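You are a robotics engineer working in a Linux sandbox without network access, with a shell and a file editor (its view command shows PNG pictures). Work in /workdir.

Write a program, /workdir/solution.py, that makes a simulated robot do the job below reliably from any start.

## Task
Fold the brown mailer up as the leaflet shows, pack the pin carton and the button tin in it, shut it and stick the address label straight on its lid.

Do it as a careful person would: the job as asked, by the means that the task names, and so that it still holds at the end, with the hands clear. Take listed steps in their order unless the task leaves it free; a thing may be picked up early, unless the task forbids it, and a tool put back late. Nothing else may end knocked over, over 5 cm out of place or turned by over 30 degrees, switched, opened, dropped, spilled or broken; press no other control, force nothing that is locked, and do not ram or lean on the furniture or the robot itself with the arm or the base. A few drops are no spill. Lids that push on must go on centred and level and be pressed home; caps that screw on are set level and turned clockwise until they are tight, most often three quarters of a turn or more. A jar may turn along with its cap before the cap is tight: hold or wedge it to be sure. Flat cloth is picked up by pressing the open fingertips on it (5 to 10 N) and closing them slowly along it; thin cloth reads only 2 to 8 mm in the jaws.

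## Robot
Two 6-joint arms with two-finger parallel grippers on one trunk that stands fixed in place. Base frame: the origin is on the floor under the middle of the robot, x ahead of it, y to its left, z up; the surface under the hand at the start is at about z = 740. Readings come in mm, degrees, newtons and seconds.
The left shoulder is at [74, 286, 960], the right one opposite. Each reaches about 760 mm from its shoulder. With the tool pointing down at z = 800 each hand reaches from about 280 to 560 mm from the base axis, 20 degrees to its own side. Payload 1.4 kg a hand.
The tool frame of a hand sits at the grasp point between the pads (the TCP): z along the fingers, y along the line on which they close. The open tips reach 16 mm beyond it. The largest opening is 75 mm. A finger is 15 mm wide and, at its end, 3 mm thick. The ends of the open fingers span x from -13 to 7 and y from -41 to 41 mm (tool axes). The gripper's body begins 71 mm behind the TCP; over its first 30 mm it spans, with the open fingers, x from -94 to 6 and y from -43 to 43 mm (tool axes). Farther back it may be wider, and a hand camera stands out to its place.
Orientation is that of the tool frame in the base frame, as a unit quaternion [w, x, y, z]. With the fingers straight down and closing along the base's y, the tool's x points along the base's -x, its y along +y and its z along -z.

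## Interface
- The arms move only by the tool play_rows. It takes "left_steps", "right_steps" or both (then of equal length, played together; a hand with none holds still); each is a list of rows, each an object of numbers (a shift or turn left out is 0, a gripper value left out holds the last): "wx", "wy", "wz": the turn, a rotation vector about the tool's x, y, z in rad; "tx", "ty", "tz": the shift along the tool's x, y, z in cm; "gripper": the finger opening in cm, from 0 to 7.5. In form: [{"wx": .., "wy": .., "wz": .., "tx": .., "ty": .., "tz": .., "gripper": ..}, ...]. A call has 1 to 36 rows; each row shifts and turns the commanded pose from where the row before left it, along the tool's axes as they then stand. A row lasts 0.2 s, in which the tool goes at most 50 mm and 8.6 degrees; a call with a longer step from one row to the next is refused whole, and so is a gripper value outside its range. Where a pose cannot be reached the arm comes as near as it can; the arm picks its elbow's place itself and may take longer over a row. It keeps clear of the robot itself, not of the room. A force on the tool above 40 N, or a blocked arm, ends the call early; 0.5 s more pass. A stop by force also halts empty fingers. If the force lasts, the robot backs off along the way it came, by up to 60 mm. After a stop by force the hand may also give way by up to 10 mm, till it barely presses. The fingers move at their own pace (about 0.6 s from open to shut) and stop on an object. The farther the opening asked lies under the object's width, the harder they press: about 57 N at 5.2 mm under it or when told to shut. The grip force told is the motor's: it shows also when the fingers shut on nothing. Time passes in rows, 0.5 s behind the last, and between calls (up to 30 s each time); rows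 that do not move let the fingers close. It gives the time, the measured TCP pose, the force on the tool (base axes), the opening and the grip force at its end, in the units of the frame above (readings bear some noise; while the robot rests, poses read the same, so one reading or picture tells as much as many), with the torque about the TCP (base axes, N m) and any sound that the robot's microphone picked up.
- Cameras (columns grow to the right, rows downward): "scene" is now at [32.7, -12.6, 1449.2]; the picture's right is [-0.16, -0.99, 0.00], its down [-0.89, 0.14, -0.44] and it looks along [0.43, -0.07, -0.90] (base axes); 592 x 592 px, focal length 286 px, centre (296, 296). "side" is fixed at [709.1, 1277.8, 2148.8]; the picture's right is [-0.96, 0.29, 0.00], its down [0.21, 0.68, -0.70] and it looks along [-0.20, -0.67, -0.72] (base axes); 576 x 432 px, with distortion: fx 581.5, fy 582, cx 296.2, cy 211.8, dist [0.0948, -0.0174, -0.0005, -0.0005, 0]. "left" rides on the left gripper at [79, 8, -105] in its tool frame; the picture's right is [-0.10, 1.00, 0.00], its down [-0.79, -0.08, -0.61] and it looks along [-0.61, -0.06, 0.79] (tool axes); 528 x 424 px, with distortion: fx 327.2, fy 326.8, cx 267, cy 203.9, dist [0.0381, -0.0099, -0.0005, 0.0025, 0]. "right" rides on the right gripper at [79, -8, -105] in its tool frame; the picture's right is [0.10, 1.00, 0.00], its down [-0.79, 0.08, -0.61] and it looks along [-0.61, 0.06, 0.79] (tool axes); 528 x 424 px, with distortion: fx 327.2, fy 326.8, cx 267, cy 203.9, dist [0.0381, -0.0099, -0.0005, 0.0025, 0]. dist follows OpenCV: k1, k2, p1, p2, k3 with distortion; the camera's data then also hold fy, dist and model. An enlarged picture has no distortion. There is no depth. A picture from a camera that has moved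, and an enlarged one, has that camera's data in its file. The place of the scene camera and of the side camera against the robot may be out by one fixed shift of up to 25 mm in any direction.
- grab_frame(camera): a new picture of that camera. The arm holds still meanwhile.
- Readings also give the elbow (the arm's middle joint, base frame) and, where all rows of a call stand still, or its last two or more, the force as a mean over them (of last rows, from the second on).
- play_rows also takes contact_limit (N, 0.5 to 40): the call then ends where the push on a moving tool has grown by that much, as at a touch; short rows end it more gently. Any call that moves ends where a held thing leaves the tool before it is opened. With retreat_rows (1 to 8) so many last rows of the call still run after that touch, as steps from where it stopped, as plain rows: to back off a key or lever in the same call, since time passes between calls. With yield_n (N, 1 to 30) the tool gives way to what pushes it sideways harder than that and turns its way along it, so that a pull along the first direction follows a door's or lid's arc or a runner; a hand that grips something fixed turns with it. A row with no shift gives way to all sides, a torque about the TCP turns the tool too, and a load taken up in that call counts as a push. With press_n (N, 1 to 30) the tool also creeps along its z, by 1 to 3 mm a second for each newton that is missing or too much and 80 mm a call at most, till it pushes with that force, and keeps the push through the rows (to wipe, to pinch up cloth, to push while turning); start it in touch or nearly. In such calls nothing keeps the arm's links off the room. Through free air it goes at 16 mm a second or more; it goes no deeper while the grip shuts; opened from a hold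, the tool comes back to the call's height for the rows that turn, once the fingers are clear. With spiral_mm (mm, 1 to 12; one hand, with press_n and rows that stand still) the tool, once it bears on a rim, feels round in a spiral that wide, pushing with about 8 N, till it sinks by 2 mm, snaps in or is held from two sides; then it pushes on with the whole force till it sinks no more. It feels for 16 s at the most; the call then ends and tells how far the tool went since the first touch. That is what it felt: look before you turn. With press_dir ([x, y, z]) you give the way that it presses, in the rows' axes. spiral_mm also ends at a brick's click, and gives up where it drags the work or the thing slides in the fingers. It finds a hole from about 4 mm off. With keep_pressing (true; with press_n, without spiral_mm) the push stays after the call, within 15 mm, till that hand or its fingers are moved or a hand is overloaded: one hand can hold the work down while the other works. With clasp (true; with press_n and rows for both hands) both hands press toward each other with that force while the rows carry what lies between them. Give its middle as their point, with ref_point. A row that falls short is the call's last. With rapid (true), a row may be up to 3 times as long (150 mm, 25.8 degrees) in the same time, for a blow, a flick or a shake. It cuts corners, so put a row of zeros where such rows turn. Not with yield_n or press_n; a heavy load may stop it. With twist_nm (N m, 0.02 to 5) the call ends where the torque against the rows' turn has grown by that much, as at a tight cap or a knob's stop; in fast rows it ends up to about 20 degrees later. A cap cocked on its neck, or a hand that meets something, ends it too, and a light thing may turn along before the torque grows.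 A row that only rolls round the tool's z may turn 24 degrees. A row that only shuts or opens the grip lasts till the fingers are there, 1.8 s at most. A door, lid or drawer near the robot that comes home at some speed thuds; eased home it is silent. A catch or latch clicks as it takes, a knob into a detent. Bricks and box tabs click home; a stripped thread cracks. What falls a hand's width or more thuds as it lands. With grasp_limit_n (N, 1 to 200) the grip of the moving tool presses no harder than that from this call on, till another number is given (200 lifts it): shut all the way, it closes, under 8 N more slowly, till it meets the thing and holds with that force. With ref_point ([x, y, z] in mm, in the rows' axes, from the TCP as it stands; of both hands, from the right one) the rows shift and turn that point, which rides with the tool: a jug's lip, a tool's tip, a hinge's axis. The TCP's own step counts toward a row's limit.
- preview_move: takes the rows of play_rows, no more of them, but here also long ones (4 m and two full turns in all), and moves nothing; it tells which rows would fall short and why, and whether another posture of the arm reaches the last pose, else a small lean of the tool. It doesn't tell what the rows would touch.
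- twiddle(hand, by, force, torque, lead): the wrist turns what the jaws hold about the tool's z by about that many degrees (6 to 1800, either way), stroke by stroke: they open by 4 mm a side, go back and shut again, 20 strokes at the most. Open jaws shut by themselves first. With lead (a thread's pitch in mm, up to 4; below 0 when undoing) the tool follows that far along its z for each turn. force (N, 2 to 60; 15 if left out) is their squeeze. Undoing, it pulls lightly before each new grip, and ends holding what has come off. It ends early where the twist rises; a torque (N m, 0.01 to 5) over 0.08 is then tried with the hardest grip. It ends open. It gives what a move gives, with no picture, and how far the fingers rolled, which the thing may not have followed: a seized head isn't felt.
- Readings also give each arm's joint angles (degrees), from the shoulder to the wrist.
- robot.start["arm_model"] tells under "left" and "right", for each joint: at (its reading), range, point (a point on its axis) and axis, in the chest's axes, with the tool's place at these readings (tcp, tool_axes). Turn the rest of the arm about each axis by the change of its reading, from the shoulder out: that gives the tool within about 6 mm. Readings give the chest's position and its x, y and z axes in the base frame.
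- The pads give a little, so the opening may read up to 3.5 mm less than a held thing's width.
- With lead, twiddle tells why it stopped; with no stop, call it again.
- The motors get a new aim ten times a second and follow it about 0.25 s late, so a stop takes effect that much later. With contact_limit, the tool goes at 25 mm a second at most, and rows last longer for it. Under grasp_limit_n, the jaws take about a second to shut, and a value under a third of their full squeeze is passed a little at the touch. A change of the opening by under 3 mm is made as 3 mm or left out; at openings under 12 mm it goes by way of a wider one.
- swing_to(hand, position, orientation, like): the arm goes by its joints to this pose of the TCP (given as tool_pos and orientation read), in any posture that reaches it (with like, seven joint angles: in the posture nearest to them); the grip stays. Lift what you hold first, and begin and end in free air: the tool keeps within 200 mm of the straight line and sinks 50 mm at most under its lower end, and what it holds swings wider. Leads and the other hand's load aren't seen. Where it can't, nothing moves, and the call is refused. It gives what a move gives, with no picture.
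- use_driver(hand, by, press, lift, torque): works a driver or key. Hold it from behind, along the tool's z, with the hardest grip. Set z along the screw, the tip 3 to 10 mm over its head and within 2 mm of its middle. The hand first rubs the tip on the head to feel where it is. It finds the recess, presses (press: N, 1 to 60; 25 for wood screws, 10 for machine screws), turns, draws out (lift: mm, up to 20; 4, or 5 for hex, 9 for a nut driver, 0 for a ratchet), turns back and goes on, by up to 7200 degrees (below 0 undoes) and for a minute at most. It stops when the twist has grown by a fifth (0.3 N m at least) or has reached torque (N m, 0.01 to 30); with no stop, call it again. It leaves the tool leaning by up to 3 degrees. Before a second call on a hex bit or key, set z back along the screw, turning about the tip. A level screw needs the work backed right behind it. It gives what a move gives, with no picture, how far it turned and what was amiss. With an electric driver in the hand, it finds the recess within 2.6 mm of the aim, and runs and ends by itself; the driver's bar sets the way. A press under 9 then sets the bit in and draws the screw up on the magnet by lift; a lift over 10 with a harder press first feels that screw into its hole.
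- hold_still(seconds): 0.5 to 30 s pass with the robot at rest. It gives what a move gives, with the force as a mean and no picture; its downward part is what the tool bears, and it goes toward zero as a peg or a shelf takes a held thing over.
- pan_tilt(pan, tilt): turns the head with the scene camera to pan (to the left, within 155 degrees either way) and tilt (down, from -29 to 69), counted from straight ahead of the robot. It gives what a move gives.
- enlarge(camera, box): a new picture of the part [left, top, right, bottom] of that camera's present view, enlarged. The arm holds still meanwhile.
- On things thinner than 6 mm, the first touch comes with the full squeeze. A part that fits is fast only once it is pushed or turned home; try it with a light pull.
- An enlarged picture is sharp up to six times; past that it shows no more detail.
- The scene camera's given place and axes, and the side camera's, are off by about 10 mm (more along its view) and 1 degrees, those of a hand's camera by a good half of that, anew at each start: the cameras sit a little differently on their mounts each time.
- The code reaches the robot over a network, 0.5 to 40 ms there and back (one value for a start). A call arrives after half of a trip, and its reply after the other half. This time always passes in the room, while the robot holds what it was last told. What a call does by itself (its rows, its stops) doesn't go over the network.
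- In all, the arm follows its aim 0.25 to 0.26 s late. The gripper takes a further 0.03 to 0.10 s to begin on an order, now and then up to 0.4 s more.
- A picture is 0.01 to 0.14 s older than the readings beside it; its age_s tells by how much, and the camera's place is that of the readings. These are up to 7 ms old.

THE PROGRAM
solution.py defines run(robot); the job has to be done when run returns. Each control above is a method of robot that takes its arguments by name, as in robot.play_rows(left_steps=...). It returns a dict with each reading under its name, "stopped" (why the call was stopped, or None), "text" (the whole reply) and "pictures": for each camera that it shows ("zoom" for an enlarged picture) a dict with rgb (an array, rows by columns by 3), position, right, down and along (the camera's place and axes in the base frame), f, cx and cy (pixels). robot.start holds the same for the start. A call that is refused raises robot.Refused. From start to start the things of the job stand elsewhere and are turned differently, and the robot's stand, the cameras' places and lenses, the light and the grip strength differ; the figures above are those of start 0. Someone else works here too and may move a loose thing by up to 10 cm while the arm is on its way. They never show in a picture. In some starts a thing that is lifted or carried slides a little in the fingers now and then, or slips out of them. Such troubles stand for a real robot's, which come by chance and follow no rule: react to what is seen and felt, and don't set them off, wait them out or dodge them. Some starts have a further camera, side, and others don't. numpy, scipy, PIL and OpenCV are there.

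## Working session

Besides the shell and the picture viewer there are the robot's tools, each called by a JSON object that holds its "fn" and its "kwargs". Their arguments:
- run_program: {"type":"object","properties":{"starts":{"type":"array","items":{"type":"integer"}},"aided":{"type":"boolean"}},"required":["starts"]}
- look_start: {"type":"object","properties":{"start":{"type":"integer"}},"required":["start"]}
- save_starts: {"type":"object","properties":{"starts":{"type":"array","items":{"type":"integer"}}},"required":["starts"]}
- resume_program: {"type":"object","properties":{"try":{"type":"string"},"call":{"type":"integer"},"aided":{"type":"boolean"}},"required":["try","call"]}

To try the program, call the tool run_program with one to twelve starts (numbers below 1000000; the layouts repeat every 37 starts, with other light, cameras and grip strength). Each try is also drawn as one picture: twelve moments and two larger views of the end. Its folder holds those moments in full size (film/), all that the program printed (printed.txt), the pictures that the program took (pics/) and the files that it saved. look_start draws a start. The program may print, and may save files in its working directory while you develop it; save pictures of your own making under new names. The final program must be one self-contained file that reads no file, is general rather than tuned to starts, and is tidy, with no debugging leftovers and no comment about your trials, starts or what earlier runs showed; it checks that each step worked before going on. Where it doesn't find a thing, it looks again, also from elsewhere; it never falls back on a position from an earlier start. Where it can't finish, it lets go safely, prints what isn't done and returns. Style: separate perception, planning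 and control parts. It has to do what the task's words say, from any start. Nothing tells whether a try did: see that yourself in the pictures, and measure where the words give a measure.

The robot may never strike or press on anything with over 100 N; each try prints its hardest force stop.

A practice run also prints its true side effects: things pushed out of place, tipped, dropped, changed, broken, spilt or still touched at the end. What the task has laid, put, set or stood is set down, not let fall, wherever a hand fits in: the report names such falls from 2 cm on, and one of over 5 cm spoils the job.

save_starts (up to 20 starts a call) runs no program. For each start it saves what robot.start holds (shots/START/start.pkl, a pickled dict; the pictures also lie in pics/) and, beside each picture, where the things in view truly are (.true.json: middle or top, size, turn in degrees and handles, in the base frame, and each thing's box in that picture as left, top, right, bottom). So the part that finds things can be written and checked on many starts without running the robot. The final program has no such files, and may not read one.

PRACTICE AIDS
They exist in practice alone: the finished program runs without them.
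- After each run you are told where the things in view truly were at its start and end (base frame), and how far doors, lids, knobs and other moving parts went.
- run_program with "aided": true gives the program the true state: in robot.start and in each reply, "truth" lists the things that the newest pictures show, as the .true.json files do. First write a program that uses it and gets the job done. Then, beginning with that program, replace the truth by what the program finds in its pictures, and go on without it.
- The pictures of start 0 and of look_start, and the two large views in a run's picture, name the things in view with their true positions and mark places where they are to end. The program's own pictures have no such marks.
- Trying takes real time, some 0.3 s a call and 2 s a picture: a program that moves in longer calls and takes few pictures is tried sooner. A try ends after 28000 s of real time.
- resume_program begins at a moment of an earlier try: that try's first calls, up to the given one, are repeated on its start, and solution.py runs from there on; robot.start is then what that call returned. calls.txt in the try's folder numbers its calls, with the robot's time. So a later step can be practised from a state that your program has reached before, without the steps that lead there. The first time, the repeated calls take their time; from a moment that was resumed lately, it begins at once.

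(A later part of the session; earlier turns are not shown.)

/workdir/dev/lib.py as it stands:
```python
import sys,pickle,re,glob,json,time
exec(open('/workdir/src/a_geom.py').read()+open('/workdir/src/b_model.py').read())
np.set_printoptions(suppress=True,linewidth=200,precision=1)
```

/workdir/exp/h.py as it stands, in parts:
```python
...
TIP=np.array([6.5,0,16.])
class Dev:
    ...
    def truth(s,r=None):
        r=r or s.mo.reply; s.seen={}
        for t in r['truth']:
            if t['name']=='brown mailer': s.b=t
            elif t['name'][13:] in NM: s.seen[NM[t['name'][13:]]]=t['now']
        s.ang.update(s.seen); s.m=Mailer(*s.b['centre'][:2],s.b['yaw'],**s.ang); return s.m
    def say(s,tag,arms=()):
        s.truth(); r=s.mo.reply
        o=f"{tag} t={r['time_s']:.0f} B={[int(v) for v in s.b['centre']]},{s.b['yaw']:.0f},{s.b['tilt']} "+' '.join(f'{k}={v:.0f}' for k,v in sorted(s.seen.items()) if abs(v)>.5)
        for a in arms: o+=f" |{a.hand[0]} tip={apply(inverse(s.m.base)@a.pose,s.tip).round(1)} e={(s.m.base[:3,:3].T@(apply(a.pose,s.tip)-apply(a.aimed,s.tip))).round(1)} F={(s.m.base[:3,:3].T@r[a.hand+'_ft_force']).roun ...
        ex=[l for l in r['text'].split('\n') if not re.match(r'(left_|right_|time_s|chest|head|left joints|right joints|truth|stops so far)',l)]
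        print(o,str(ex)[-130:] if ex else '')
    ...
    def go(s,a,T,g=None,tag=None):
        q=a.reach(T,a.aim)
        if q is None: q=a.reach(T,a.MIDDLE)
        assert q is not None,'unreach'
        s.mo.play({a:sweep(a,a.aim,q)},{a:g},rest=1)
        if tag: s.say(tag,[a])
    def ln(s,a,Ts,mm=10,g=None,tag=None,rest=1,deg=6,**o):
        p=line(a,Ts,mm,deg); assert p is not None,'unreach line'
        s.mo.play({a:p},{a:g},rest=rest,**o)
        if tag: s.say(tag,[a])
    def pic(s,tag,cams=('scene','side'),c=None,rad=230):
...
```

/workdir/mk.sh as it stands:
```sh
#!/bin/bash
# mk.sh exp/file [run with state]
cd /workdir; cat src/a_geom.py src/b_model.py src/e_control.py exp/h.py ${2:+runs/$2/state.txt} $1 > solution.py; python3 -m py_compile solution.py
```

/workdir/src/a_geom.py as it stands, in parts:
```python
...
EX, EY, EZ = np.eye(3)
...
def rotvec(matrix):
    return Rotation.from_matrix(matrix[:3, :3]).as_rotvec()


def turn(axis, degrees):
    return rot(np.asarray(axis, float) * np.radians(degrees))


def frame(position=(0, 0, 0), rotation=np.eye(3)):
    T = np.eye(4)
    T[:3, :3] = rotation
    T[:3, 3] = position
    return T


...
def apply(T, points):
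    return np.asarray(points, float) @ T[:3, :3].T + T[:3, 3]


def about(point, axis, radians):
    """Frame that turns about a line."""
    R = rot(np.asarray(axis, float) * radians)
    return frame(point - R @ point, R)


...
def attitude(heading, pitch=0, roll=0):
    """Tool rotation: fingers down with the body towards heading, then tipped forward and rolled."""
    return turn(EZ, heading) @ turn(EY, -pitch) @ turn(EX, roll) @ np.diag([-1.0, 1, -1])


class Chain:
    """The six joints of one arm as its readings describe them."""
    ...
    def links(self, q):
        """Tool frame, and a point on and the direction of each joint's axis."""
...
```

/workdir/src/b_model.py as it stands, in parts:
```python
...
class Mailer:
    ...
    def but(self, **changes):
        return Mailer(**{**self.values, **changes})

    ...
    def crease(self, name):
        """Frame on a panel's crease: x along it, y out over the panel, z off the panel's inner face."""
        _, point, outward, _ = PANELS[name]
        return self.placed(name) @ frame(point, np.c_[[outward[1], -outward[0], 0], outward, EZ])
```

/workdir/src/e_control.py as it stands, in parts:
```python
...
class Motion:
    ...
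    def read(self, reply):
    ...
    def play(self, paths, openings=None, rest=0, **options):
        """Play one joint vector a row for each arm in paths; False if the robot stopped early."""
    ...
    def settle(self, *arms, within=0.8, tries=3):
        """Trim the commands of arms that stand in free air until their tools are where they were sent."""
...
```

{"fn": "run_program", "kwargs": {"starts": [28], "aided": true}}

```text
start 28: the program ran to its end; ended at 86 s after 52 calls; force stops 1, the hardest at 40 N; side effects: none; picture: runs/017_start28/film.png
truly, at the start (base frame, mm): brown mailer middle [403.0, -1.0, 741.0], turned -98.0 degrees; pin carton middle [676.0, 223.0, 748.0], turned -140.0 degrees; brown mailer inside top [406.0, -2.0, 743.0], turned -98.0 degrees; button tin middle [388.0, 336.0, 748.0], turned 18.0 degrees; address label middle [608.0, -337.0, 815.0], turned -78.0 degrees; brown mailer right front ear middle [307.0, -103.0, 741.0], turned to -0.0 degrees (shut 90.0, open 0.0); brown mailer left front ear middle [337.0, 122.0, 741.0], turned to -0.0 degrees (shut 90.0, open 0.0); brown mailer right outer wall middle [386.0, -123.0, 741.0], turned to -0.0 degrees (shut 90.0, open 0.0); brown mailer left wall top middle [423.0, 152.0, 741.0], turned to 0.0 degrees (shut 90.0, open 0.0); brown mailer left inner wall middle [427.0, 184.0, 741.0], turned to 0.0 degrees (shut 90.0, open 0.0); brown mailer left outer wall middle [419.0, 120.0, 741.0], turned to -0.0 degrees (shut 90.0, open 0.0); brown mailer right wall top middle [382.0, -155.0, 741.0], turned to 0.0 degrees (shut 90.0, open 0.0); brown mailer front wall middle [321.0, 10.0, 741.0], turned to -0.0 degrees (shut 90.0, open 0.0); brown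 mailer right inner wall middle [378.0, -186.0, 741.0], turned to 0.0 degrees (shut 90.0, open 0.0); brown mailer right back ear middle [468.0, -125.0, 741.0], turned to 0.0 degrees (shut 90.0, open 0.0); brown mailer left back ear middle [498.0, 101.0, 741.0], turned to 0.0 degrees (shut 90.0, open 0.0)
truly, at the end (base frame, mm): brown mailer middle [394.0, -1.0, 742.0], turned -99.0 degrees; pin carton middle [676.0, 223.0, 748.0], turned -140.0 degrees; brown mailer inside top [398.0, -2.0, 743.0], turned -99.0 degrees; button tin middle [388.0, 336.0, 748.0], turned 18.0 degrees; address label middle [608.0, -337.0, 815.0], turned -78.0 degrees; brown mailer front wall middle [314.0, 11.0, 752.0], turned to 21.9 degrees (shut 90.0, open 0.0); brown mailer right front ear middle [298.0, -101.0, 752.0], turned to 0.0 degrees (shut 90.0, open 0.0); brown mailer right outer wall middle [375.0, -122.0, 742.0], turned to 0.0 degrees (shut 90.0, open 0.0); brown mailer left front ear middle [333.0, 123.0, 752.0], turned to 0.0 degrees (shut 90.0, open 0.0); brown mailer right inner wall middle [365.0, -186.0, 742.0], turned to -0.0 degrees (shut 90.0, open 0.0); brown mailer back wall middle [476.0, -14.0, 742.0], turned to -0.0 degrees (shut 90.0, open 0.0); brown mailer right back ear middle [457.0, -126.0, 742.0], turned to 0.0 degrees (shut 90.0, open 0.0); brown mailer left outer wall middle [413.0, 120.0, 742.0], turned to 0.1 degrees (shut 90.0, open 0.0); brown mailer left wall top middle [418.0, 152.0, 742.0], turned to 0.0 degrees (shut 90.0, open 0.0); brown mailer left back ear middle [492.0, 98.0, 742.0], turned to 0.0 degrees (shut 90.0, open 0.0); brown mailer left inner wall middle [423.0, 183.0, 742.0], turned to 0.0 degrees (shut 90.0, open 0.0)
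truly, parts that move: brown mailer right front ear turns from 90 (shut) to 0 (open) degrees: -0 at the start, -0 to -0 on the way, 0 at the end; brown mailer left front ear turns from 90 (shut) to 0 (open) degrees: -0 at the start, -0 to -0 on the way, 0 at the end; brown mailer right outer wall turns from 90 (shut) to 0 (open) degrees: -0 at the start, -0 to 0.1 on the way, 0 at the end; brown mailer left wall top turns from 90 (shut) to 0 (open) degrees: 0 at the start, 0 to 0 on the way, 0 at the end; brown mailer left inner wall turns from 90 (shut) to 0 (open) degrees: 0 at the start, 0 to 0 on the way, 0 at the end; brown mailer left outer wall turns from 90 (shut) to 0 (open) degrees: -0 at the start, -0 to 0.1 on the way, 0.1 at the end; brown mailer right wall top turns from 90 (shut) to 0 (open) degrees: 0 at the start, 0 to 0 on the way, -0 at the end; brown mailer front wall turns from 90 (shut) to 0 (open) degrees: -0 at the start, -0 to 51.7 on the way, 21.9 at the end
],-97,0 front=14 |r tip=[ 49.2 -51.8  -4. ] e=[ 4.2 -2.7  2. ] F=[ 9. -9. 31.] w=65.3 
     [-0.31, -0.97, -0.28] 0.0 [-0.4  1.2  0. ] outer [  49.3 -117.3   -8.1] 13.7
pinch t=64 B=[390, -5, 742],-97,0 front=14 |r tip=[ 47.7 -51.8  -2.4] e=[2.6 1.2 3.6] F=[ 9. -8. 29.] w=57.8 
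     [-0.31, -0.68, -0.18] 11.3 [ 0.6  0.9 -0.2] outer [  47.6 -110.6   -7.1] 13.7
a0 t=65 B=[392, -4, 742],-98,0 front=17 |r tip=[ 46.1 -51.2   1.2] e=[-0.4 -0.2  0.4] F=[ 1. -1. 11.] w=56.4 he force on the tool passed its limit at 40 N (the readings are from after the stop); the commanded pose is now the measured one']
     [-0.18, -0.32, -0.12] 3.7 [ 0.1 -0.  -0. ] outer [  47.  -109.4   -1.6] 16.7
a3 t=66 B=[392, -4, 742],-98,0 front=21 |r tip=[ 47.4 -50.7  -0.7] e=[0.  3.3 5.3] F=[ 7. -6. 27.] w=56.4 
     [-0.32, -0.83, -0.19] 3.3 [ 1.5  0.2 -0.2] outer [  47.9 -108.9    0.9] 20.9
a8 t=67 B=[392, -4, 741],-98,0 front=27 |r tip=[ 46.2 -51.7  -0.6] e=[-1.1  2.3  5.4] F=[ 5. -3. 24.] w=56.1 
     [-0.31, -0.75, -0.2] 1.9 [ 1.1 -0.1 -0.1] outer [  46.9 -109.3    6.4] 26.7
a20 t=68 B=[392, -4, 741],-98,0 front=39 |r tip=[ 45.9 -52.1  -0. ] e=[-1.4  2.   6. ] F=[ 4. -1. 20.] w=55.8 
     [-0.27, -0.69, -0.19] 0.8 [ 0.7 -0.9  0.3] outer [  46.3 -106.7   19.3] 39.4
a35 t=69 B=[392, -4, 741],-98,0 front=52 |r tip=[ 45.1 -51.4   0.1] e=[-2.2  2.6  6.1] F=[ 2.  4. 16.] w=55.8 
     [-0.3, -0.59, -0.08] 1.1 [ 0.5 -1.2  0.6] outer [ 45.2 -99.   33.1] 51.7
open t=70 B=[392, -4, 742],-98,0 front=21 |r tip=[ 45.7 -52.7   1. ] e=[-1.6  1.3  7. ] F=[ 2.  8. 16.] w=74.2 
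back t=72 B=[388, -3, 742],-98,0 front=21 |r tip=[ 51.6 -50.8  36.8] e=[ 3.9 -0.8 -3.2] F=[-3.  3. -3.] w=74.9 
--- -6 20 25
down t=78 B=[389, -3, 742],-98,0 front=21 |r tip=[ 48.8 -49.4  -2.8] e=[3.7 0.6 5.2] F=[ 9. -9. 31.] w=64.4 
     [-0.34, -0.83, -0.22] 0.0 [0.8 0.9 0.2] outer [  48.2 -114.2  -10.3] 21.3
pinch t=82 B=[390, -3, 741],-98,0 front=40 |r tip=[ 46.6 -41.3   1.4] e=[ 1.3 12.7  9.4] F=[ 8. -7. 22.] w=40.3 
     [-0.33, -0.61, -0.22] 3.4 [ 4.2  0.6 -0.6] outer [ 45.5 -90.6  -7.3] 40.1
a0 t=83 B=[392, -2, 741],-99,0 front=46 |r tip=[ 46.  -42.    0.4] e=[-1.6 13.   8.4] F=[ 5. -5. 21.] w=40.3 
     [-0.32, -0.64, -0.24] 2.8 [ 4.1 -0.1 -1.2] outer [ 46.2 -92.   -3.3] 45.8
open t=84 B=[394, -1, 742],-99,0 front=22 |r tip=[ 46.4 -50.7  -0.6] e=[-2.4  6.1  7.4] F=[ 4. -2. 20.] w=74.6 
back t=86 B=[394, -1, 742],-99,0 front=22 |r tip=[ 48.7 -54.9  41.3] e=[-0.1  2.   1.4] F=[ 1.  1. -3.] w=74.9 
real 104.09312844276428
```

```bash
cd /workdir; head -42 runs/017_start28/printed.txt | cut -c1-140
```

```text
--- -2.5 5 0
down t=11 B=[403, -1, 741],-98,0  |r tip=[ 48.7 -48.8   0.3] e=[3.6 0.3 6.4] F=[-1. -3. 15.] w=65.7 
     [-0.11, -0.38, 0.04] 0.0 [ 0.4  0.8 -0.2] outer [  48.9 -114.5   -3. ] 0.0
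pinch t=18 B=[402, -1, 742],-98,0  |r tip=[ 48.8 -50.5   0.4] e=[3.9 0.5 6.4] F=[-1. -2. 14.] w=59.4 
     [0.04, -0.28, -0.04] 8.8 [ 0.6  0.9 -0.1] outer [  48.9 -110.1   -2.8] -0.0
a0 t=19 B=[402, -1, 741],-98,0 front=3 |r tip=[ 48.1 -50.8   0.6] e=[3.2 0.2 6.6] F=[ 0. -5. 14.] w=59.4 
     [-0.07, -0.47, 0.05] 8.1 [ 0.5  1.2 -0.1] outer [  48.2 -110.5    0.1] 2.9
a3 t=20 B=[402, -1, 741],-98,0 front=6 |r tip=[ 47.7 -50.7   0.8] e=[2.7 0.4 6.8] F=[ 1. -3. 12.] w=59.4 
     [-0.09, -0.45, 0.02] 8.0 [ 0.6  0.9 -0.2] outer [  47.9 -110.4    3.4] 6.0
a8 t=21 B=[402, -1, 741],-98,0 front=11 |r tip=[ 46.9 -50.4   0.9] e=[1.9 0.7 6.9] F=[ 1. -3. 13.] w=59.1 
     [-0.07, -0.62, 0.11] 7.3 [ 1.   1.3 -0.2] outer [  47.1 -109.5    8.2] 10.9
a20 t=22 B=[402, -1, 742],-98,0 front=3 |r tip=[ 47.  -50.8   0.8] e=[2.1 0.3 6.8] F=[-3.  2. 14.] w=54.5 
     [-0.07, -0.42, 0.05] 0.1 [0.4 1.1 0.4] outer [  46.6 -104.7   20. ] 3.1
a35 t=23 B=[399, -1, 741],-98,0 front=3 |r tip=[ 45.1 -46.5  -2.6] e=[0.6 1.5 3.4] F=[ 2. -1.  7.] w=38.3 
     [-0.07, -0.16, -0.03] 0.1 [0.9 0.4 0.8] outer [ 44.4 -87.2  24.9] 3.1
open t=24 B=[397, -1, 742],-98,0 front=3 |r tip=[ 46.6 -54.2   2.3] e=[ 2.4 -8.1  8.3] F=[-5.  7.  8.] w=74.6 
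back t=26 B=[395, -2, 742],-97,0 front=3 |r tip=[ 44.5 -47.9  38.1] e=[ 2.3 -2.9 -1.9] F=[-4.  2. -1.] w=74.9 
--- -4 10 0
down t=33 B=[395, -2, 742],-97,0 front=3 |r tip=[ 49.  -49.1   0.3] e=[ 3.9 -0.1  6.3] F=[ 0. -5. 17.] w=65.7 
     [-0.05, -0.52, 0.13] 0.0 [0.6 0.7 0.3] outer [  48.6 -114.7   -4.9] 3.1
pinch t=40 B=[395, -2, 742],-97,0 front=3 |r tip=[ 49.  -51.    0.2] e=[4.  1.  6.2] F=[-5. -2. 16.] w=60.4 
     [-0.09, -0.4, 0.07] 10.5 [1.  1.  0.3] outer [  48.7 -111.    -5. ] 3.3
a0 t=41 B=[395, -2, 742],-97,0 front=8 |r tip=[ 48.1 -51.1   0.7] e=[3.  0.9 6.7] F=[ 0. -4. 13.] w=59.7 
     [-0.14, -0.49, 0.0] 6.7 [1.1 0.8 0.4] outer [  47.6 -110.9   -0.5] 7.7
a3 t=42 B=[395, -2, 741],-97,0 front=11 |r tip=[ 48.2 -51.4   0.8] e=[3.1 0.7 6.8] F=[ 2. -4. 13.] w=59.7 
     [-0.1, -0.5, -0.02] 5.9 [1.2 1.2 0.4] outer [  47.8 -111.2    2.7] 10.8
a8 t=43 B=[396, -2, 741],-97,0 front=15 |r tip=[ 47.8 -52.8   0.9] e=[2.5 0.3 6.8] F=[-3.  1. 13.] w=56.4 
     [-0.1, -0.44, -0.08] 6.1 [0.9 0.8 0.5] outer [  47.3 -110.6    8.1] 15.4
a20 t=45 B=[396, -2, 741],-97,0 front=27 |r tip=[ 48.8 -53.9   0.6] e=[ 3.7 -0.9  6.6] F=[ 2. -2. 12.] w=54.5 
     [-0.14, -0.57, -0.03] 12.0 [0.4 0.9 0.9] outer [  48.  -107.8   19.8] 27.3
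a35 t=46 B=[396, -2, 741],-97,0 front=43 |r tip=[ 47.9 -54.5   1.4] e=[ 2.8 -1.5  7.4] F=[ 2. -1. 10.] w=54.1 
     [-0.08, -0.54, 0.06] 8.3 [0.2 0.8 0.9] outer [  47.1 -101.3   33.9] 42.7
open t=47 B=[396, -2, 742],-97,0 front=14 |r tip=[ 47.8 -57.4   2.7] e=[ 2.7 -4.4  8.7] F=[-4.  7.  8.] w=74.6 
back t=49 B=[389, -5, 742],-97,0 front=14 |r tip=[ 43.2 -48.1  38.9] e=[ 1.9 -1.7 -1.1] F=[-4.  3. -2.] w=74.9 
--- -4 10 25
down t=56 B=[389, -5, 742],-97,0 front=14 |r tip=[ 49.2 -51.8  -4. ] e=[ 4.2 -2.7  2. ] F=[ 9. -9. 31.] w=65.3 
     [-0.31, -0.97, -0.28] 0.0 [-0.4  1.2  0. ] outer [  49.3 -117.3   -8.1] 13.7
pinch t=64 B=[390, -5, 742],-97,0 front=14 |r tip=[ 47.7 -51.8  -2.4] e=[2.6 1.2 3.6] F=[ 9. -8. 29.] w=57.8 
     [-0.31, -0.68, -0.18] 11.3 [ 0.6  0.9 -0.2] outer [  47.6 -110.6   -7.1] 13.7
a0 t=65 B=[392, -4, 742],-98,0 front=17 |r tip=[ 46.1 -51.2   1.2] e=[-0.4 -0.2  0.4] F=[ 1. -1. 11.] w=56.4 he force on the tool passed its
     [-0.18, -0.32, -0.12] 3.7 [ 0.1 -0.  -0. ] outer [  47.  -109.4   -1.6] 16.7
a3 t=66 B=[392, -4, 742],-98,0 front=21 |r tip=[ 47.4 -50.7  -0.7] e=[0.  3.3 5.3] F=[ 7. -6. 27.] w=56.4 
```

```bash
cd /workdir; tail -2 runs/017_start28/calls.txt | cut -c1-200; cat > exp/e8.py <<'E'
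START=28
def main(d,L,R):
    RL=attitude(20,25)
    d.go(L,d.T([-50,25,80],RL),50); d.go(R,d.T([100,-110,100],attitude(160,20)),0)
    d.ln(L,[d.T([-50,25,12],RL)]); d.mo.settle(L); d.ln(L,[d.T([-50,25,-8],RL)],3,tag='hold')
    B=d.m.base
    def T(a,r,h,roll=15):
        a=np.radians(a); return d.T([55,-54-r*np.cos(a)-h*np.sin(a),r*np.sin(a)-h*np.cos(a)],turn(EX,roll)@attitude(180,25),B=B)
    def mv(Ts,tag,rest=1):
        d.ln(R,Ts,5,rest=rest); d.truth(); r=d.mo.reply
        print(tag,r['time_s'],d.seen.get('front'),'e',(B[:3,:3].T@(apply(R.pose,TIP)-apply(R.aimed,TIP))).round(1),r['right_ft_force'],r['right_torque'],d.b['centre'],d.b['tilt'])
    d.go(R,T(0,65,-50)); mv([T(0,65,-5)],'low'); mv([T(10,48,0)],'free')
    a=25
    for top in (70,90,110,130,150,170):
        mv([T(x,45,3) for x in np.arange(a,top+1,5)],f'to{top}')
        a=top-60 if top>70 else 20
        mv([T(x,45,3) for x in np.arange(top,a-1,-10)],'  rel')
        if top==90:
            d.mo.play({R:[]},rest=50); d.say('wait')
    d.pic('x')
    for i in range(3): d.mo.play({R:[]},rest=50); d.say('wait')
E
./mk.sh exp/e8.py 017_start28
```

```text
51 84.3 s play_rows
52 86.0 s play_rows
```

{"fn": "resume_program", "kwargs": {"try": "017_start28", "call": 52, "aided": true}}

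```text
start 28: the program ran to its end; ended at 190 s after 34 calls; force stops 1, the hardest at 40 N; side effects: pc box is still touched; picture: runs/018_start28/film.png
truly, at the start (base frame, mm): brown mailer middle [403.0, -1.0, 741.0], turned -98.0 degrees; pin carton middle [676.0, 223.0, 748.0], turned -140.0 degrees; brown mailer inside top [406.0, -2.0, 743.0], turned -98.0 degrees; button tin middle [388.0, 336.0, 748.0], turned 18.0 degrees; address label middle [608.0, -337.0, 815.0], turned -78.0 degrees; brown mailer right front ear middle [307.0, -103.0, 741.0], turned to -0.0 degrees (shut 90.0, open 0.0); brown mailer left front ear middle [337.0, 122.0, 741.0], turned to -0.0 degrees (shut 90.0, open 0.0); brown mailer right outer wall middle [386.0, -123.0, 741.0], turned to -0.0 degrees (shut 90.0, open 0.0); brown mailer left wall top middle [423.0, 152.0, 741.0], turned to 0.0 degrees (shut 90.0, open 0.0); brown mailer left inner wall middle [427.0, 184.0, 741.0], turned to 0.0 degrees (shut 90.0, open 0.0); brown mailer left outer wall middle [419.0, 120.0, 741.0], turned to -0.0 degrees (shut 90.0, open 0.0); brown mailer right wall top middle [382.0, -155.0, 741.0], turned to 0.0 degrees (shut 90.0, open 0.0); brown mailer front wall middle [321.0, 10.0, 741.0], turned to -0.0 degrees (shut 90.0, open 0.0); brown mailer right inner wall middle [378.0, -186.0, 741.0], turned to 0.0 degrees (shut 90.0, open 0.0); brown mailer right back ear middle [468.0, -125.0, 741.0], turned to 0.0 degrees (shut 90.0, open 0.0); brown mailer left back ear middle [498.0, 101.0, 741.0], turned to 0.0 degrees (shut 90.0, open 0.0)
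truly, at the end (base frame, mm): brown mailer middle [404.0, -8.0, 741.0], turned -94.0 degrees; pin carton middle [676.0, 223.0, 748.0], turned -140.0 degrees; brown mailer inside top [408.0, -8.0, 743.0], turned -94.0 degrees; button tin middle [388.0, 336.0, 748.0], turned 18.0 degrees; address label middle [608.0, -337.0, 815.0], turned -78.0 degrees; brown mailer front wall middle [323.0, -1.0, 751.0], turned to 18.9 degrees (shut 90.0, open 0.0); brown mailer left outer wall middle [413.0, 115.0, 742.0], turned to 0.0 degrees (shut 90.0, open 0.0); brown mailer back wall middle [487.0, -14.0, 741.0], turned to 0.0 degrees (shut 90.0, open 0.0); brown mailer right front ear middle [315.0, -115.0, 750.0], turned to 0.0 degrees (shut 90.0, open 0.0); brown mailer left back ear middle [494.0, 100.0, 742.0], turned to 0.0 degrees (shut 90.0, open 0.0); brown mailer left wall top middle [415.0, 147.0, 742.0], turned to -0.0 degrees (shut 90.0, open 0.0); brown mailer right outer wall middle [394.0, -130.0, 742.0], turned to 0.0 degrees (shut 90.0, open 0.0); brown mailer left front ear middle [332.0, 112.0, 750.0], turned to -0.0 degrees (shut 90.0, open 0.0); brown mailer left inner wall middle [418.0, 179.0, 742.0], turned to -0.0 degrees (shut 90.0, open 0.0); brown mailer right wall top middle [392.0, -162.0, 742.0], turned to -0.0 degrees (shut 90.0, open 0.0); brown mailer lid middle [568.0, -20.0, 741.0], turned to -0.0 degrees (shut 90.0, open 0.0)
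truly, parts that move: brown mailer right front ear turns from 90 (shut) to 0 (open) degrees: -0 at the start, -0 to -0 on the way, 0 at the end; brown mailer left front ear turns from 90 (shut) to 0 (open) degrees: -0 at the start, -0 to -0 on the way, -0 at the end; brown mailer right outer wall turns from 90 (shut) to 0 (open) degrees: -0 at the start, -0 to 0.1 on the way, 0 at the end; brown mailer left wall top turns from 90 (shut) to 0 (open) degrees: 0 at the start, 0 to 0 on the way, -0 at the end; brown mailer left inner wall turns from 90 (shut) to 0 (open) degrees: 0 at the start, 0 to 0 on the way, -0 at the end; brown mailer left outer wall turns from 90 (shut) to 0 (open) degrees: -0 at the start, -0 to 0.1 on the way, 0 at the end; brown mailer right wall top turns from 90 (shut) to 0 (open) degrees: 0 at the start, 0 to 0 on the way, -0 at the end; brown mailer front wall turns from 90 (shut) to 0 (open) degrees: -0 at the start, -0 to 51.7 on the way, 18.9 at the end
hold t=98 B=[394, -1, 741],-99,0 front=22 |l tip=[-51.7  20.3  -0.8] e=[-1.7 -4.6  7.2] F=[-3. -4. 18.] w=50.2 
low 101.7 21.9 e [-1.  -0.3  0.1] [-0.9, 0.6, 3.0] [-0.03, 0.08, 0.0] [394.0, -1.0, 741.0] 0
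free 103.2 22.0 e [-0.4 -6.9 -1. ] [-4.9, -2.2, 2.7] [0.06, -0.08, -0.1] [394.0, -1.0, 741.0] 0
to70 106.2 44.5 e [  6.6 -13.6  -5.8] [-3.3, -0.4, -4.8] [0.06, -0.05, -0.07] [401.0, -6.0, 741.0] 0
  rel 109.1 18.6 e [ 3.9 -3.2 -1.4] [-0.8, -1.3, 2.4] [-0.04, 0.03, 0.07] [401.0, -6.0, 741.0] 0
to90 112.8 22.0 e [-2.3 -2.4  0.7] [-2.8, -2.5, 0.4] [0.03, -0.04, -0.07] [404.0, -7.0, 741.0] 0
  rel 116.2 19.0 e [ 0.  -0.4  0.9] [0.1, -0.6, 3.4] [-0.03, 0.0, 0.07] [404.0, -7.0, 741.0] 0
wait t=127 B=[404, -7, 741],-94,0 front=19 
to110 131.3 18.9 e [-2.6 -1.4  1.9] [-3.5, -2.1, 1.1] [0.04, -0.07, -0.08] [404.0, -7.0, 741.0] 0
  rel 134.8 18.9 e [-0.9 -0.5 -0.5] [-1.6, -3.4, 0.7] [-0.03, 0.05, 0.08] [404.0, -7.0, 741.0] 0
to130 139.0 18.9 e [-1.3 -2.3  2.3] [-3.3, -2.4, 1.8] [-0.08, 0.01, -0.1] [404.0, -7.0, 741.0] 0
  rel 142.3 18.9 e [-1.5 -0.3 -0.1] [2.4, 3.4, -1.4] [-0.06, 0.06, 0.07] [404.0, -7.0, 741.0] 0
to150 146.4 18.9 e [-2.  -2.7  1.5] [-3.8, -1.9, 2.6] [-0.05, 0.04, -0.1] [404.0, -7.0, 741.0] 0
  rel 149.8 18.9 e [-1.5 -0.8 -0.6] [3.5, 1.7, -0.9] [-0.02, 0.07, 0.06] [404.0, -7.0, 741.0] 0
to170 153.9 18.9 e [-1.2 -2.9  1.8] [-3.0, -1.5, 2.3] [-0.05, 0.01, -0.08] [404.0, -7.0, 741.0] 0
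  rel 157.2 18.9 e [-1.9 -1.2  0.2] [3.9, 2.7, -1.6] [0.09, -0.03, 0.1] [404.0, -7.0, 741.0] 0
wait t=168 B=[404, -7, 741],-94,0 front=19 
wait t=179 B=[404, -8, 741],-94,0 front=19 
wait t=190 B=[404, -8, 741],-94,0 front=19 
real 124.89864897727966
```

```bash
cd /workdir; cat > exp/e8.py <<'E'
START=28
def main(d,L,R):
    B=d.m.base
    def T(a,z,w,Y=-55,pt=10): return d.T([45,Y,z],turn(EX,-a)@attitude(180,pt),np.array([6,-w/2,16.]),B)
    def ex(tag):
        d.truth(); r=d.mo.reply
        print(tag,r['time_s'],d.seen.get('front'),'w',R.opening,r['right_finger_force'],'e',(B[:3,:3].T@(apply(R.pose,TIP)-apply(R.aimed,TIP))).round(1),r['right_ft_force'],r['right_torque'],d.b['centre'],d.b['tilt'],r['stopped'])
    d.go(R,T(-5,40,66),66); d.ln(R,[T(-5,8,66)]); d.mo.settle(R); ex('down')
    for w in (56,46,36,26,16,6,0):
        d.ln(R,[T(-5,8+(66-w)/5,w)],g=w,grasp_limit_n=200,rest=0); ex(f'w{w}')
    def P(a,r=22): return d.T([45,-54-r*np.cos(np.radians(a)),r*np.sin(np.radians(a))],turn(EX,90-a)@attitude(180,10),np.array([6,0,16.]),B)
    # turn the blank so that the roll is sideways
    for k in range(1,5):
        B=B@about(np.array([45,-54,0]),EZ,np.radians(15)); B=frame([8,-10,0])@B; d.ln(R,[P(90)],rest=0)
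    ex('turned')
    for top in (90,105,120,135,150):
        d.ln(R,[P(top)],g=0); ex(f'to{top}')
        d.ln(R,[P(top-30)]); d.ln(R,[P(top-35,35)],g=40,rest=2); ex('   rel')
        if top in (90,150):
            for n in (10,40): d.mo.play({R:[]},rest=n); ex('   wait')
        d.ln(R,[P(d.m['front'])],g=20); d.mo.play({R:[]},{R:0},rest=2)
    d.pic('x')
E
./mk.sh exp/e8.py 017_start28
```

```text
(no output)
```

{"fn": "resume_program", "kwargs": {"try": "017_start28", "call": 52, "aided": true}}

```text
start 28: the program ran to its end; ended at 118 s after 21 calls; force stops 0; side effects: none; picture: runs/019_start28/film.png
truly, at the start (base frame, mm): brown mailer middle [403.0, -1.0, 741.0], turned -98.0 degrees; pin carton middle [676.0, 223.0, 748.0], turned -140.0 degrees; brown mailer inside top [406.0, -2.0, 743.0], turned -98.0 degrees; button tin middle [388.0, 336.0, 748.0], turned 18.0 degrees; address label middle [608.0, -337.0, 815.0], turned -78.0 degrees; brown mailer right front ear middle [307.0, -103.0, 741.0], turned to -0.0 degrees (shut 90.0, open 0.0); brown mailer left front ear middle [337.0, 122.0, 741.0], turned to -0.0 degrees (shut 90.0, open 0.0); brown mailer right outer wall middle [386.0, -123.0, 741.0], turned to -0.0 degrees (shut 90.0, open 0.0); brown mailer left wall top middle [423.0, 152.0, 741.0], turned to 0.0 degrees (shut 90.0, open 0.0); brown mailer left inner wall middle [427.0, 184.0, 741.0], turned to 0.0 degrees (shut 90.0, open 0.0); brown mailer left outer wall middle [419.0, 120.0, 741.0], turned to -0.0 degrees (shut 90.0, open 0.0); brown mailer right wall top middle [382.0, -155.0, 741.0], turned to 0.0 degrees (shut 90.0, open 0.0); brown mailer front wall middle [321.0, 10.0, 741.0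], turned to -0.0 degrees (shut 90.0, open 0.0); brown mailer right inner wall middle [378.0, -186.0, 741.0], turned to 0.0 degrees (shut 90.0, open 0.0); brown mailer right back ear middle [468.0, -125.0, 741.0], turned to 0.0 degrees (shut 90.0, open 0.0); brown mailer left back ear middle [498.0, 101.0, 741.0], turned to 0.0 degrees (shut 90.0, open 0.0)
truly, at the end (base frame, mm): brown mailer middle [435.0, -11.0, 742.0], turned -98.0 degrees; pin carton middle [676.0, 223.0, 748.0], turned -140.0 degrees; brown mailer inside top [439.0, -12.0, 743.0], turned -98.0 degrees; button tin middle [388.0, 336.0, 748.0], turned 18.0 degrees; address label middle [608.0, -337.0, 815.0], turned -78.0 degrees; brown mailer right front ear middle [339.0, -113.0, 749.0], turned to -1.3 degrees (shut 90.0, open 0.0); brown mailer right outer wall middle [418.0, -132.0, 742.0], turned to 0.2 degrees (shut 90.0, open 0.0); brown mailer front wall middle [354.0, 0.0, 749.0], turned to 16.0 degrees (shut 90.0, open 0.0); brown mailer right wall top middle [414.0, -165.0, 742.0], turned to -0.0 degrees (shut 90.0, open 0.0); brown mailer right inner wall middle [409.0, -196.0, 742.0], turned to -0.0 degrees (shut 90.0, open 0.0); brown mailer right back ear middle [500.0, -135.0, 742.0], turned to 0.1 degrees (shut 90.0, open 0.0); brown mailer back wall middle [517.0, -23.0, 742.0], turned to -0.3 degrees (shut 90.0, open 0.0); brown mailer left front ear middle [370.0, 112.0, 749.0], turned to -0.0 degrees (shut 90.0, open 0.0); brown mailer left outer wall middle [452.0, 110.0, 742.0], turned to 0.3 degrees (shut 90.0, open 0.0); brown mailer right lid wing middle [584.0, -136.0, 742.0], turned to 0.1 degrees (shut 90.0, open 0.0); brown mailer lid middle [598.0, -34.0, 742.0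], turned to 0.1 degrees (shut 90.0, open 0.0)
truly, parts that move: brown mailer right front ear turns from 90 (shut) to 0 (open) degrees: -0 at the start, -1.3 to -0 on the way, -1.3 at the end; brown mailer left front ear turns from 90 (shut) to 0 (open) degrees: -0 at the start, -0 to -0 on the way, -0 at the end; brown mailer right outer wall turns from 90 (shut) to 0 (open) degrees: -0 at the start, -0 to 0.3 on the way, 0.2 at the end; brown mailer left wall top turns from 90 (shut) to 0 (open) degrees: 0 at the start, 0 to 0 on the way, -0 at the end; brown mailer left inner wall turns from 90 (shut) to 0 (open) degrees: 0 at the start, -0.1 to 0 on the way, -0.1 at the end; brown mailer left outer wall turns from 90 (shut) to 0 (open) degrees: -0 at the start, -0 to 0.4 on the way, 0.3 at the end; brown mailer right wall top turns from 90 (shut) to 0 (open) degrees: 0 at the start, 0 to 0 on the way, -0 at the end; brown mailer front wall turns from 90 (shut) to 0 (open) degrees: -0 at the start, -0 to 21.9 on the way, 16 at the end
down 90.7 21.9 w 66.3 0.0 e [-0.4  0.3  0.1] [0.3, 0.3, 1.7] [-0.02, 0.02, 0.03] [394.0, -1.0, 742.0] 0 None
w56 92.0 21.9 w 56.4 0.1 e [ 0.  -0.8 -0. ] [-2.7, -1.9, 0.6] [0.02, -0.02, -0.07] [394.0, -1.0, 742.0] 0 None
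w46 92.7 21.6 w 46.5 0.1 e [-1.4 -0.5  1. ] [-3.0, -3.1, 1.1] [0.06, -0.03, -0.08] [399.0, -1.0, 742.0] 0 None
w36 93.9 21.2 w 36.3 0.1 e [-0.  -1.2  0.2] [-1.3, -2.4, -0.8] [0.02, -0.03, -0.06] [408.0, -2.0, 742.0] 0 None
w26 94.6 21.2 w 26.4 0.0 e [-1.3 -2.8  0.8] [-3.1, -1.7, 0.5] [0.0, -0.06, -0.06] [417.0, -3.0, 742.0] 0 None
w16 95.8 21.8 w 16.5 0.0 e [-0.8 -2.5  1.1] [-2.9, -2.1, 0.4] [0.02, -0.03, -0.04] [427.0, -4.0, 742.0] 0 None
w6 96.9 19.2 w 6.3 0.3 e [-0.4 -0.2  0.4] [0.9, 1.3, 0.8] [-0.01, 0.0, -0.03] [441.0, -8.0, 742.0] 0 stopped in row 1 (right hand): the held thing left the tool; the commanded pose is now the measured one
w0 98.2 17.4 w 0.0 39.6 e [ 0.3 -0.4  0.9] [-4.2, -2.9, 1.5] [0.0, -0.03, -0.09] [441.0, -8.0, 742.0] 0 None
turned 102.6 17.4 w 0.0 39.4 e [-1.6 -1.2 -1.2] [1.8, 1.7, -1.5] [0.03, 0.04, -0.07] [441.0, -8.0, 742.0] 0 None
to90 103.5 17.4 w 0.0 39.0 e [-1.8 -1.2 -1.4] [2.5, 2.4, -1.9] [0.02, 0.02, -0.07] [441.0, -8.0, 742.0] 0 None
   rel 106.8 16.0 w 39.9 0.1 e [-1.1 -0.4 -0.8] [2.9, 1.8, -3.6] [-0.1, 0.06, -0.06] [435.0, -11.0, 742.0] 0 None
   wait 109.3 16.0 w 39.9 0.0 e [-1.1 -0.4 -0.8] [2.3, 2.0, -3.9] [-0.07, 0.06, -0.06] [435.0, -11.0, 742.0] 0 None
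   wait 118.3 16.0 w 39.9 0.1 e [-1.1 -0.4 -0.8] [2.5, 3.6, -2.5] [-0.05, 0.06, -0.08] [435.0, -11.0, 742.0] 0 None
Traceback (most recent call last):
  File "solution.py", line 435, in run
    try: main(d,d.L,d.R)
         ~~~~^^^^^^^^^^^
  File "solution.py", line 460, in main
    d.ln(R,[P(d.m['front'])],g=20); d.mo.play({R:[]},{R:0},rest=2)
    ~~~~^^^^^^^^^^^^^^^^^^^^^^^^^^
  File "solution.py", line 412, in ln
    p=line(a,Ts,mm,deg); assert p is not None,'unreach line'
                                ^^^^^^^^^^^^^
AssertionError: unreach line

real 24.432185173034668
```

```bash
cd /workdir; cat > exp/e9.py <<'E'
START=28
def main(d,L,R):
    I=np.eye(4)
    d.go(L,d.T([260,450,980],attitude(0),B=I),75)
    for name,Lg,x0 in (('innerR',57.1,0),('front_earR',50.4,-5)):
        def ex(tag):
            d.truth(); r=d.mo.reply
            print(tag,r['time_s'],{k:v for k,v in d.seen.items() if abs(v)>1},'w',R.opening,r['right_finger_force'],r['right_ft_force'],r['right_torque'][0],d.b['centre'],d.b['yaw'],r['stopped'] or '', 'SHORT' if 'short' in r['text'] else '')
        def CC(): return d.truth().but(**{name:0}).crease(name)
        def T(a,z,w,y=-2): return d.T([x0,y,z],turn(EX,a)@attitude(180,0),np.array([0,w/2,16.]),C)
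        def P(a,r=22): return d.T([x0,r*np.cos(np.radians(a)),r*np.sin(np.radians(a))],turn(EX,a-90)@attitude(180,0),np.array([0,0,16.]),C)
        try:
            for k in range(4):
                C=CC(); th=d.m[name]
                if th>40: break
                w=Lg*np.cos(np.radians(th))+2
                d.go(R,T(-2.7,60,w+8,-5),w+8); d.ln(R,[T(-2.7,10,w+8,-5)]); d.mo.settle(R)
                d.ln(R,[T(-2.7,-6,w+8,-5)],4,rest=0)
                d.ln(R,[T(-2.7,-6,w)],g=w-8,rest=0,grasp_limit_n=12); ex('grip')
                d.ln(R,[T(12,-6,w)],rest=0); ex(' 12')
                d.ln(R,[T(30,-6,w),T(50,-6,w)],rest=0); ex(' 50')
                d.ln(R,[T(50,-2,w+10),T(30,8,w+20),T(10,50,w+20)],g=min(75,w+20),rest=1); ex(' rel')
            for top in (90,105,120,135,150):
                C=CC(); th=d.m[name]
                d.ln(R,[P(th,75)],g=30);d.ln(R,[P(th)]); d.mo.play({R:[]},{R:0},rest=1,grasp_limit_n=30)
                d.ln(R,[P(x) for x in np.linspace(th,top,5)]); ex(f'to{top}')
                d.ln(R,[P(top-15)]); ex('   -15'); d.ln(R,[P(top-30)]); ex('   -30'); d.ln(R,[P(top-35,35)],g=40,rest=2); ex('   rel')
                if top in (150,):
                    for n in (10,40): d.mo.play({R:[]},rest=n); ex('   wait')
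            d.ln(R,[P(d.m[name],80)])
        except AssertionError as e: print(e); d.ln(R,[frame([0,0,70])@R.aimed],g=60)
        d.pic(name)
E
./mk.sh exp/e9.py
```

```text
(no output)
```

{"fn": "run_program", "kwargs": {"starts": [28], "aided": true}}

```text
start 28: the program ran to its end; ended at 27 s after 23 calls; force stops 0; side effects: none; picture: runs/020_start28/film.png
truly, at the start (base frame, mm): brown mailer middle [403.0, -1.0, 741.0], turned -98.0 degrees; pin carton middle [676.0, 223.0, 748.0], turned -140.0 degrees; brown mailer inside top [406.0, -2.0, 743.0], turned -98.0 degrees; button tin middle [388.0, 336.0, 748.0], turned 18.0 degrees; address label middle [608.0, -337.0, 815.0], turned -78.0 degrees; brown mailer right front ear middle [307.0, -103.0, 741.0], turned to -0.0 degrees (shut 90.0, open 0.0); brown mailer left front ear middle [337.0, 122.0, 741.0], turned to -0.0 degrees (shut 90.0, open 0.0); brown mailer right outer wall middle [386.0, -123.0, 741.0], turned to -0.0 degrees (shut 90.0, open 0.0); brown mailer left wall top middle [423.0, 152.0, 741.0], turned to 0.0 degrees (shut 90.0, open 0.0); brown mailer left inner wall middle [427.0, 184.0, 741.0], turned to 0.0 degrees (shut 90.0, open 0.0); brown mailer left outer wall middle [419.0, 120.0, 741.0], turned to -0.0 degrees (shut 90.0, open 0.0); brown mailer right wall top middle [382.0, -155.0, 741.0], turned to 0.0 degrees (shut 90.0, open 0.0); brown mailer front wall middle [321.0, 10.0, 741.0], turned to -0.0 degrees (shut 90.0, open 0.0); brown mailer right inner wall middle [378.0, -186.0, 741.0], turned to 0.0 degrees (shut 90.0, open 0.0); brown mailer right back ear middle [468.0, -125.0, 741.0], turned to 0.0 degrees (shut 90.0, open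 0.0); brown mailer left back ear middle [498.0, 101.0, 741.0], turned to 0.0 degrees (shut 90.0, open 0.0)
truly, at the end (base frame, mm): brown mailer middle [400.0, 5.0, 742.0], turned -96.0 degrees; pin carton middle [676.0, 223.0, 748.0], turned -140.0 degrees; brown mailer inside top [404.0, 4.0, 743.0], turned -96.0 degrees; button tin middle [388.0, 336.0, 748.0], turned 18.0 degrees; address label middle [608.0, -337.0, 815.0], turned -78.0 degrees; brown mailer right front ear middle [307.0, -99.0, 742.0], turned to 0.2 degrees (shut 90.0, open 0.0); brown mailer right outer wall middle [387.0, -117.0, 742.0], turned to 0.1 degrees (shut 90.0, open 0.0); brown mailer right wall top middle [383.0, -149.0, 742.0], turned to -0.2 degrees (shut 90.0, open 0.0); brown mailer right inner wall middle [380.0, -181.0, 742.0], turned to 0.2 degrees (shut 90.0, open 0.0); brown mailer front wall middle [318.0, 14.0, 742.0], turned to -0.1 degrees (shut 90.0, open 0.0); brown mailer right back ear middle [469.0, -117.0, 742.0], turned to 0.1 degrees (shut 90.0, open 0.0); brown mailer back wall middle [483.0, -5.0, 742.0], turned to 0.0 degrees (shut 90.0, open 0.0); brown mailer left front ear middle [332.0, 126.0, 742.0], turned to 0.0 degrees (shut 90.0, open 0.0); brown mailer right lid wing middle [553.0, -116.0, 742.0], turned to 0.1 degrees (shut 90.0, open 0.0); brown mailer left outer wall middle [414.0, 126.0, 742.0], turned to -0.0 degrees (shut 90.0, open 0.0); brown mailer lid middle [564.0, -14.0, 742.0], turned to 0.0 degrees (shut 90.0, open 0.0)
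truly, parts that move: brown mailer right front ear turns from 90 (shut) to 0 (open) degrees: -0 at the start, -0 to 14.8 on the way, 0.2 at the end; brown mailer left front ear turns from 90 (shut) to 0 (open) degrees: -0 at the start, -0 to -0 on the way, 0 at the end; brown mailer right outer wall turns from 90 (shut) to 0 (open) degrees: -0 at the start, -0.1 to 0.1 on the way, 0.1 at the end; brown mailer left wall top turns from 90 (shut) to 0 (open) degrees: 0 at the start, 0 to 0 on the way, 0 at the end; brown mailer left inner wall turns from 90 (shut) to 0 (open) degrees: 0 at the start, 0 to 0 on the way, 0 at the end; brown mailer left outer wall turns from 90 (shut) to 0 (open) degrees: -0 at the start, -0 to -0 on the way, -0 at the end; brown mailer right wall top turns from 90 (shut) to 0 (open) degrees: 0 at the start, -0.2 to 3.2 on the way, -0.2 at the end; brown mailer front wall turns from 90 (shut) to 0 (open) degrees: -0 at the start, -0.1 to -0 on the way, -0.1 at the end
grip 11.9 {} w 56.4 9.7 [1.7, -3.3, 9.9] 0.29 [402.0, -4.0, 742.0] -97.0  
 12 13.5 {'innerR': 11.4, 'topR': 3.2} w 51.5 6.3 [-3.5, -1.3, 7.2] 0.22 [401.0, 1.0, 742.0] -97.0  
unreach line
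grip 23.7 {} w 54.1 9.1 [2.3, -1.4, 19.6] -0.16 [401.0, 1.0, 742.0] -97.0  
 12 25.3 {'front_earR': 14.8} w 46.9 12.6 [2.2, 0.5, 16.4] 0.37 [400.0, 4.0, 742.0] -96.0  
unreach line
real 31.249658346176147
```

```bash
cd /workdir; cat > /tmp/a.py <<'E'
exec(open('/workdir/dev/lib.py').read())
st=pickle.load(open('shots/28/start.pkl','rb')); R=Chain(st,'right')
T,P,A=R.links(np.radians([0,0,90,0,90,0]));print(T,P,A)
T,P,A=Chain(st,'left').links(np.radians([0,0,90,0,90,0]));print(T,P,A, np.degrees(Chain(st,'left').low),np.degrees(Chain(st,'left').high))
for i in range(12):
    s=pickle.load(open(f'shots/{i}/start.pkl','rb'));np.set_printoptions(precision=3);c=Chain(s,'right');T,P,A=c.links(np.radians([0,0,90,0,90,0]));print(s['chest position'],T[:3,3],P[2],P[3],A[4],rotvec(T))
E
python3 /tmp/a.py
```

```text
[[  -0.    -0.     1.   565.3]
 [  -0.     1.     0.  -299.9]
 [  -1.    -0.    -0.  1240. ]
 [   0.     0.     0.     1. ]] [[  60.  -300.   919.1]
 [  79.9 -300.   960. ]
 [  80.  -300.  1224. ]
 [ 325.  -300.  1284. ]
 [ 399.  -300.  1323.6]
 [ 434.3 -300.  1284. ]] [[ 0.  0.  1.]
 [-0.  1.  0.]
 [-0.  1.  0.]
 [-0.  1.  0.]
 [-0. -0. -1.]
 [ 1.  0. -0.]]
[[  -0.    -0.     1.   565.3]
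 [   0.     1.     0.   300. ]
 [  -1.     0.    -0.  1240. ]
 [   0.     0.     0.     1. ]] [[  60.   300.   919.1]
 [  80.   299.9  960. ]
 [  80.   300.  1224. ]
 [ 325.   300.  1284. ]
 [ 399.   300.  1323.4]
 [ 434.3  300.  1284. ]] [[ 0.  0. -1.]
 [ 0.  1.  0.]
 [ 0.  1. -0.]
 [ 0.  1.  0.]
 [ 0. -0.  1.]
 [-1. -0.  0.]] [-148.  -88.    2.  -88.    2. -118.] [173. 118. 175.  88. 178. 118.]
[-0.0, 0.0, 960.0] [ 565.329 -299.979 1240.085] [  79.977 -299.927 1224.009] [ 324.964 -299.976 1284.008] [-0.  0. -1.] [0.    1.571 0.   ]
[-0.0, 0.1, 960.0] [ 565.388 -299.995 1239.938] [  80.019 -299.931 1223.991] [ 325.05  -299.989 1284.025] [-0.  0. -1.] [0.    1.571 0.   ]
[-0.0, -0.0, 960.0] [ 565.308 -300.034 1240.008] [  80.067 -299.981 1223.987] [ 325.039 -299.924 1283.97 ] [-0. -0. -1.] [-0.     1.571  0.   ]
[-0.1, 0.0, 960.0] [ 565.315 -299.924 1239.895] [  80.025 -299.967 1224.026] [ 325.043 -299.927 1284.004] [-0.  0. -1.] [ 0.     1.571 -0.   ]
[0.0, -0.1, 960.2] [ 565.279 -299.991 1239.997] [  80.038 -300.025 1223.992] [ 324.993 -300.021 1283.953] [-0. -0. -1.] [ 0.     1.571 -0.   ]
[-0.0, -0.2, 960.0] [ 565.298 -300.035 1240.025] [  80.058 -300.021 1223.967] [ 324.988 -300.007 1283.98 ] [-0.  0. -1.] [0.    1.571 0.   ]
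[-0.0, -0.1, 960.1] [ 565.276 -300.011 1240.069] [  80.019 -299.96  1224.037] [ 325.028 -299.963 1284.057] [ 0. -0. -1.] [-0.     1.571  0.   ]
[0.1, -0.0, 960.0] [ 565.264 -300.102 1239.918] [  80.02  -299.997 1223.981] [ 325.031 -299.956 1283.947] [-0. -0. -1.] [ 0.     1.571 -0.   ]
[0.1, -0.0, 960.1] [ 565.324 -299.996 1240.004] [  80.031 -299.934 1223.963] [ 325.023 -299.957 1283.992] [-0.  0. -1.] [ 0.     1.571 -0.   ]
[-0.2, -0.1, 960.1] [ 565.25  -299.907 1240.084] [  79.978 -299.933 1223.975] [ 324.955 -299.985 1283.991] [-0. -0. -1.] [-0.     1.571  0.   ]
[-0.0, 0.1, 960.1] [ 565.29  -300.05  1240.007] [  79.97  -300.002 1223.944] [ 325.01  -299.991 1284.019] [ 0. -0. -1.] [0.    1.571 0.   ]
[0.0, 0.0, 960.1] [ 565.205 -300.038 1240.106] [  79.941 -299.96  1224.021] [ 324.952 -299.964 1283.986] [ 0. -0. -1.] [ 0.     1.571 -0.   ]
```

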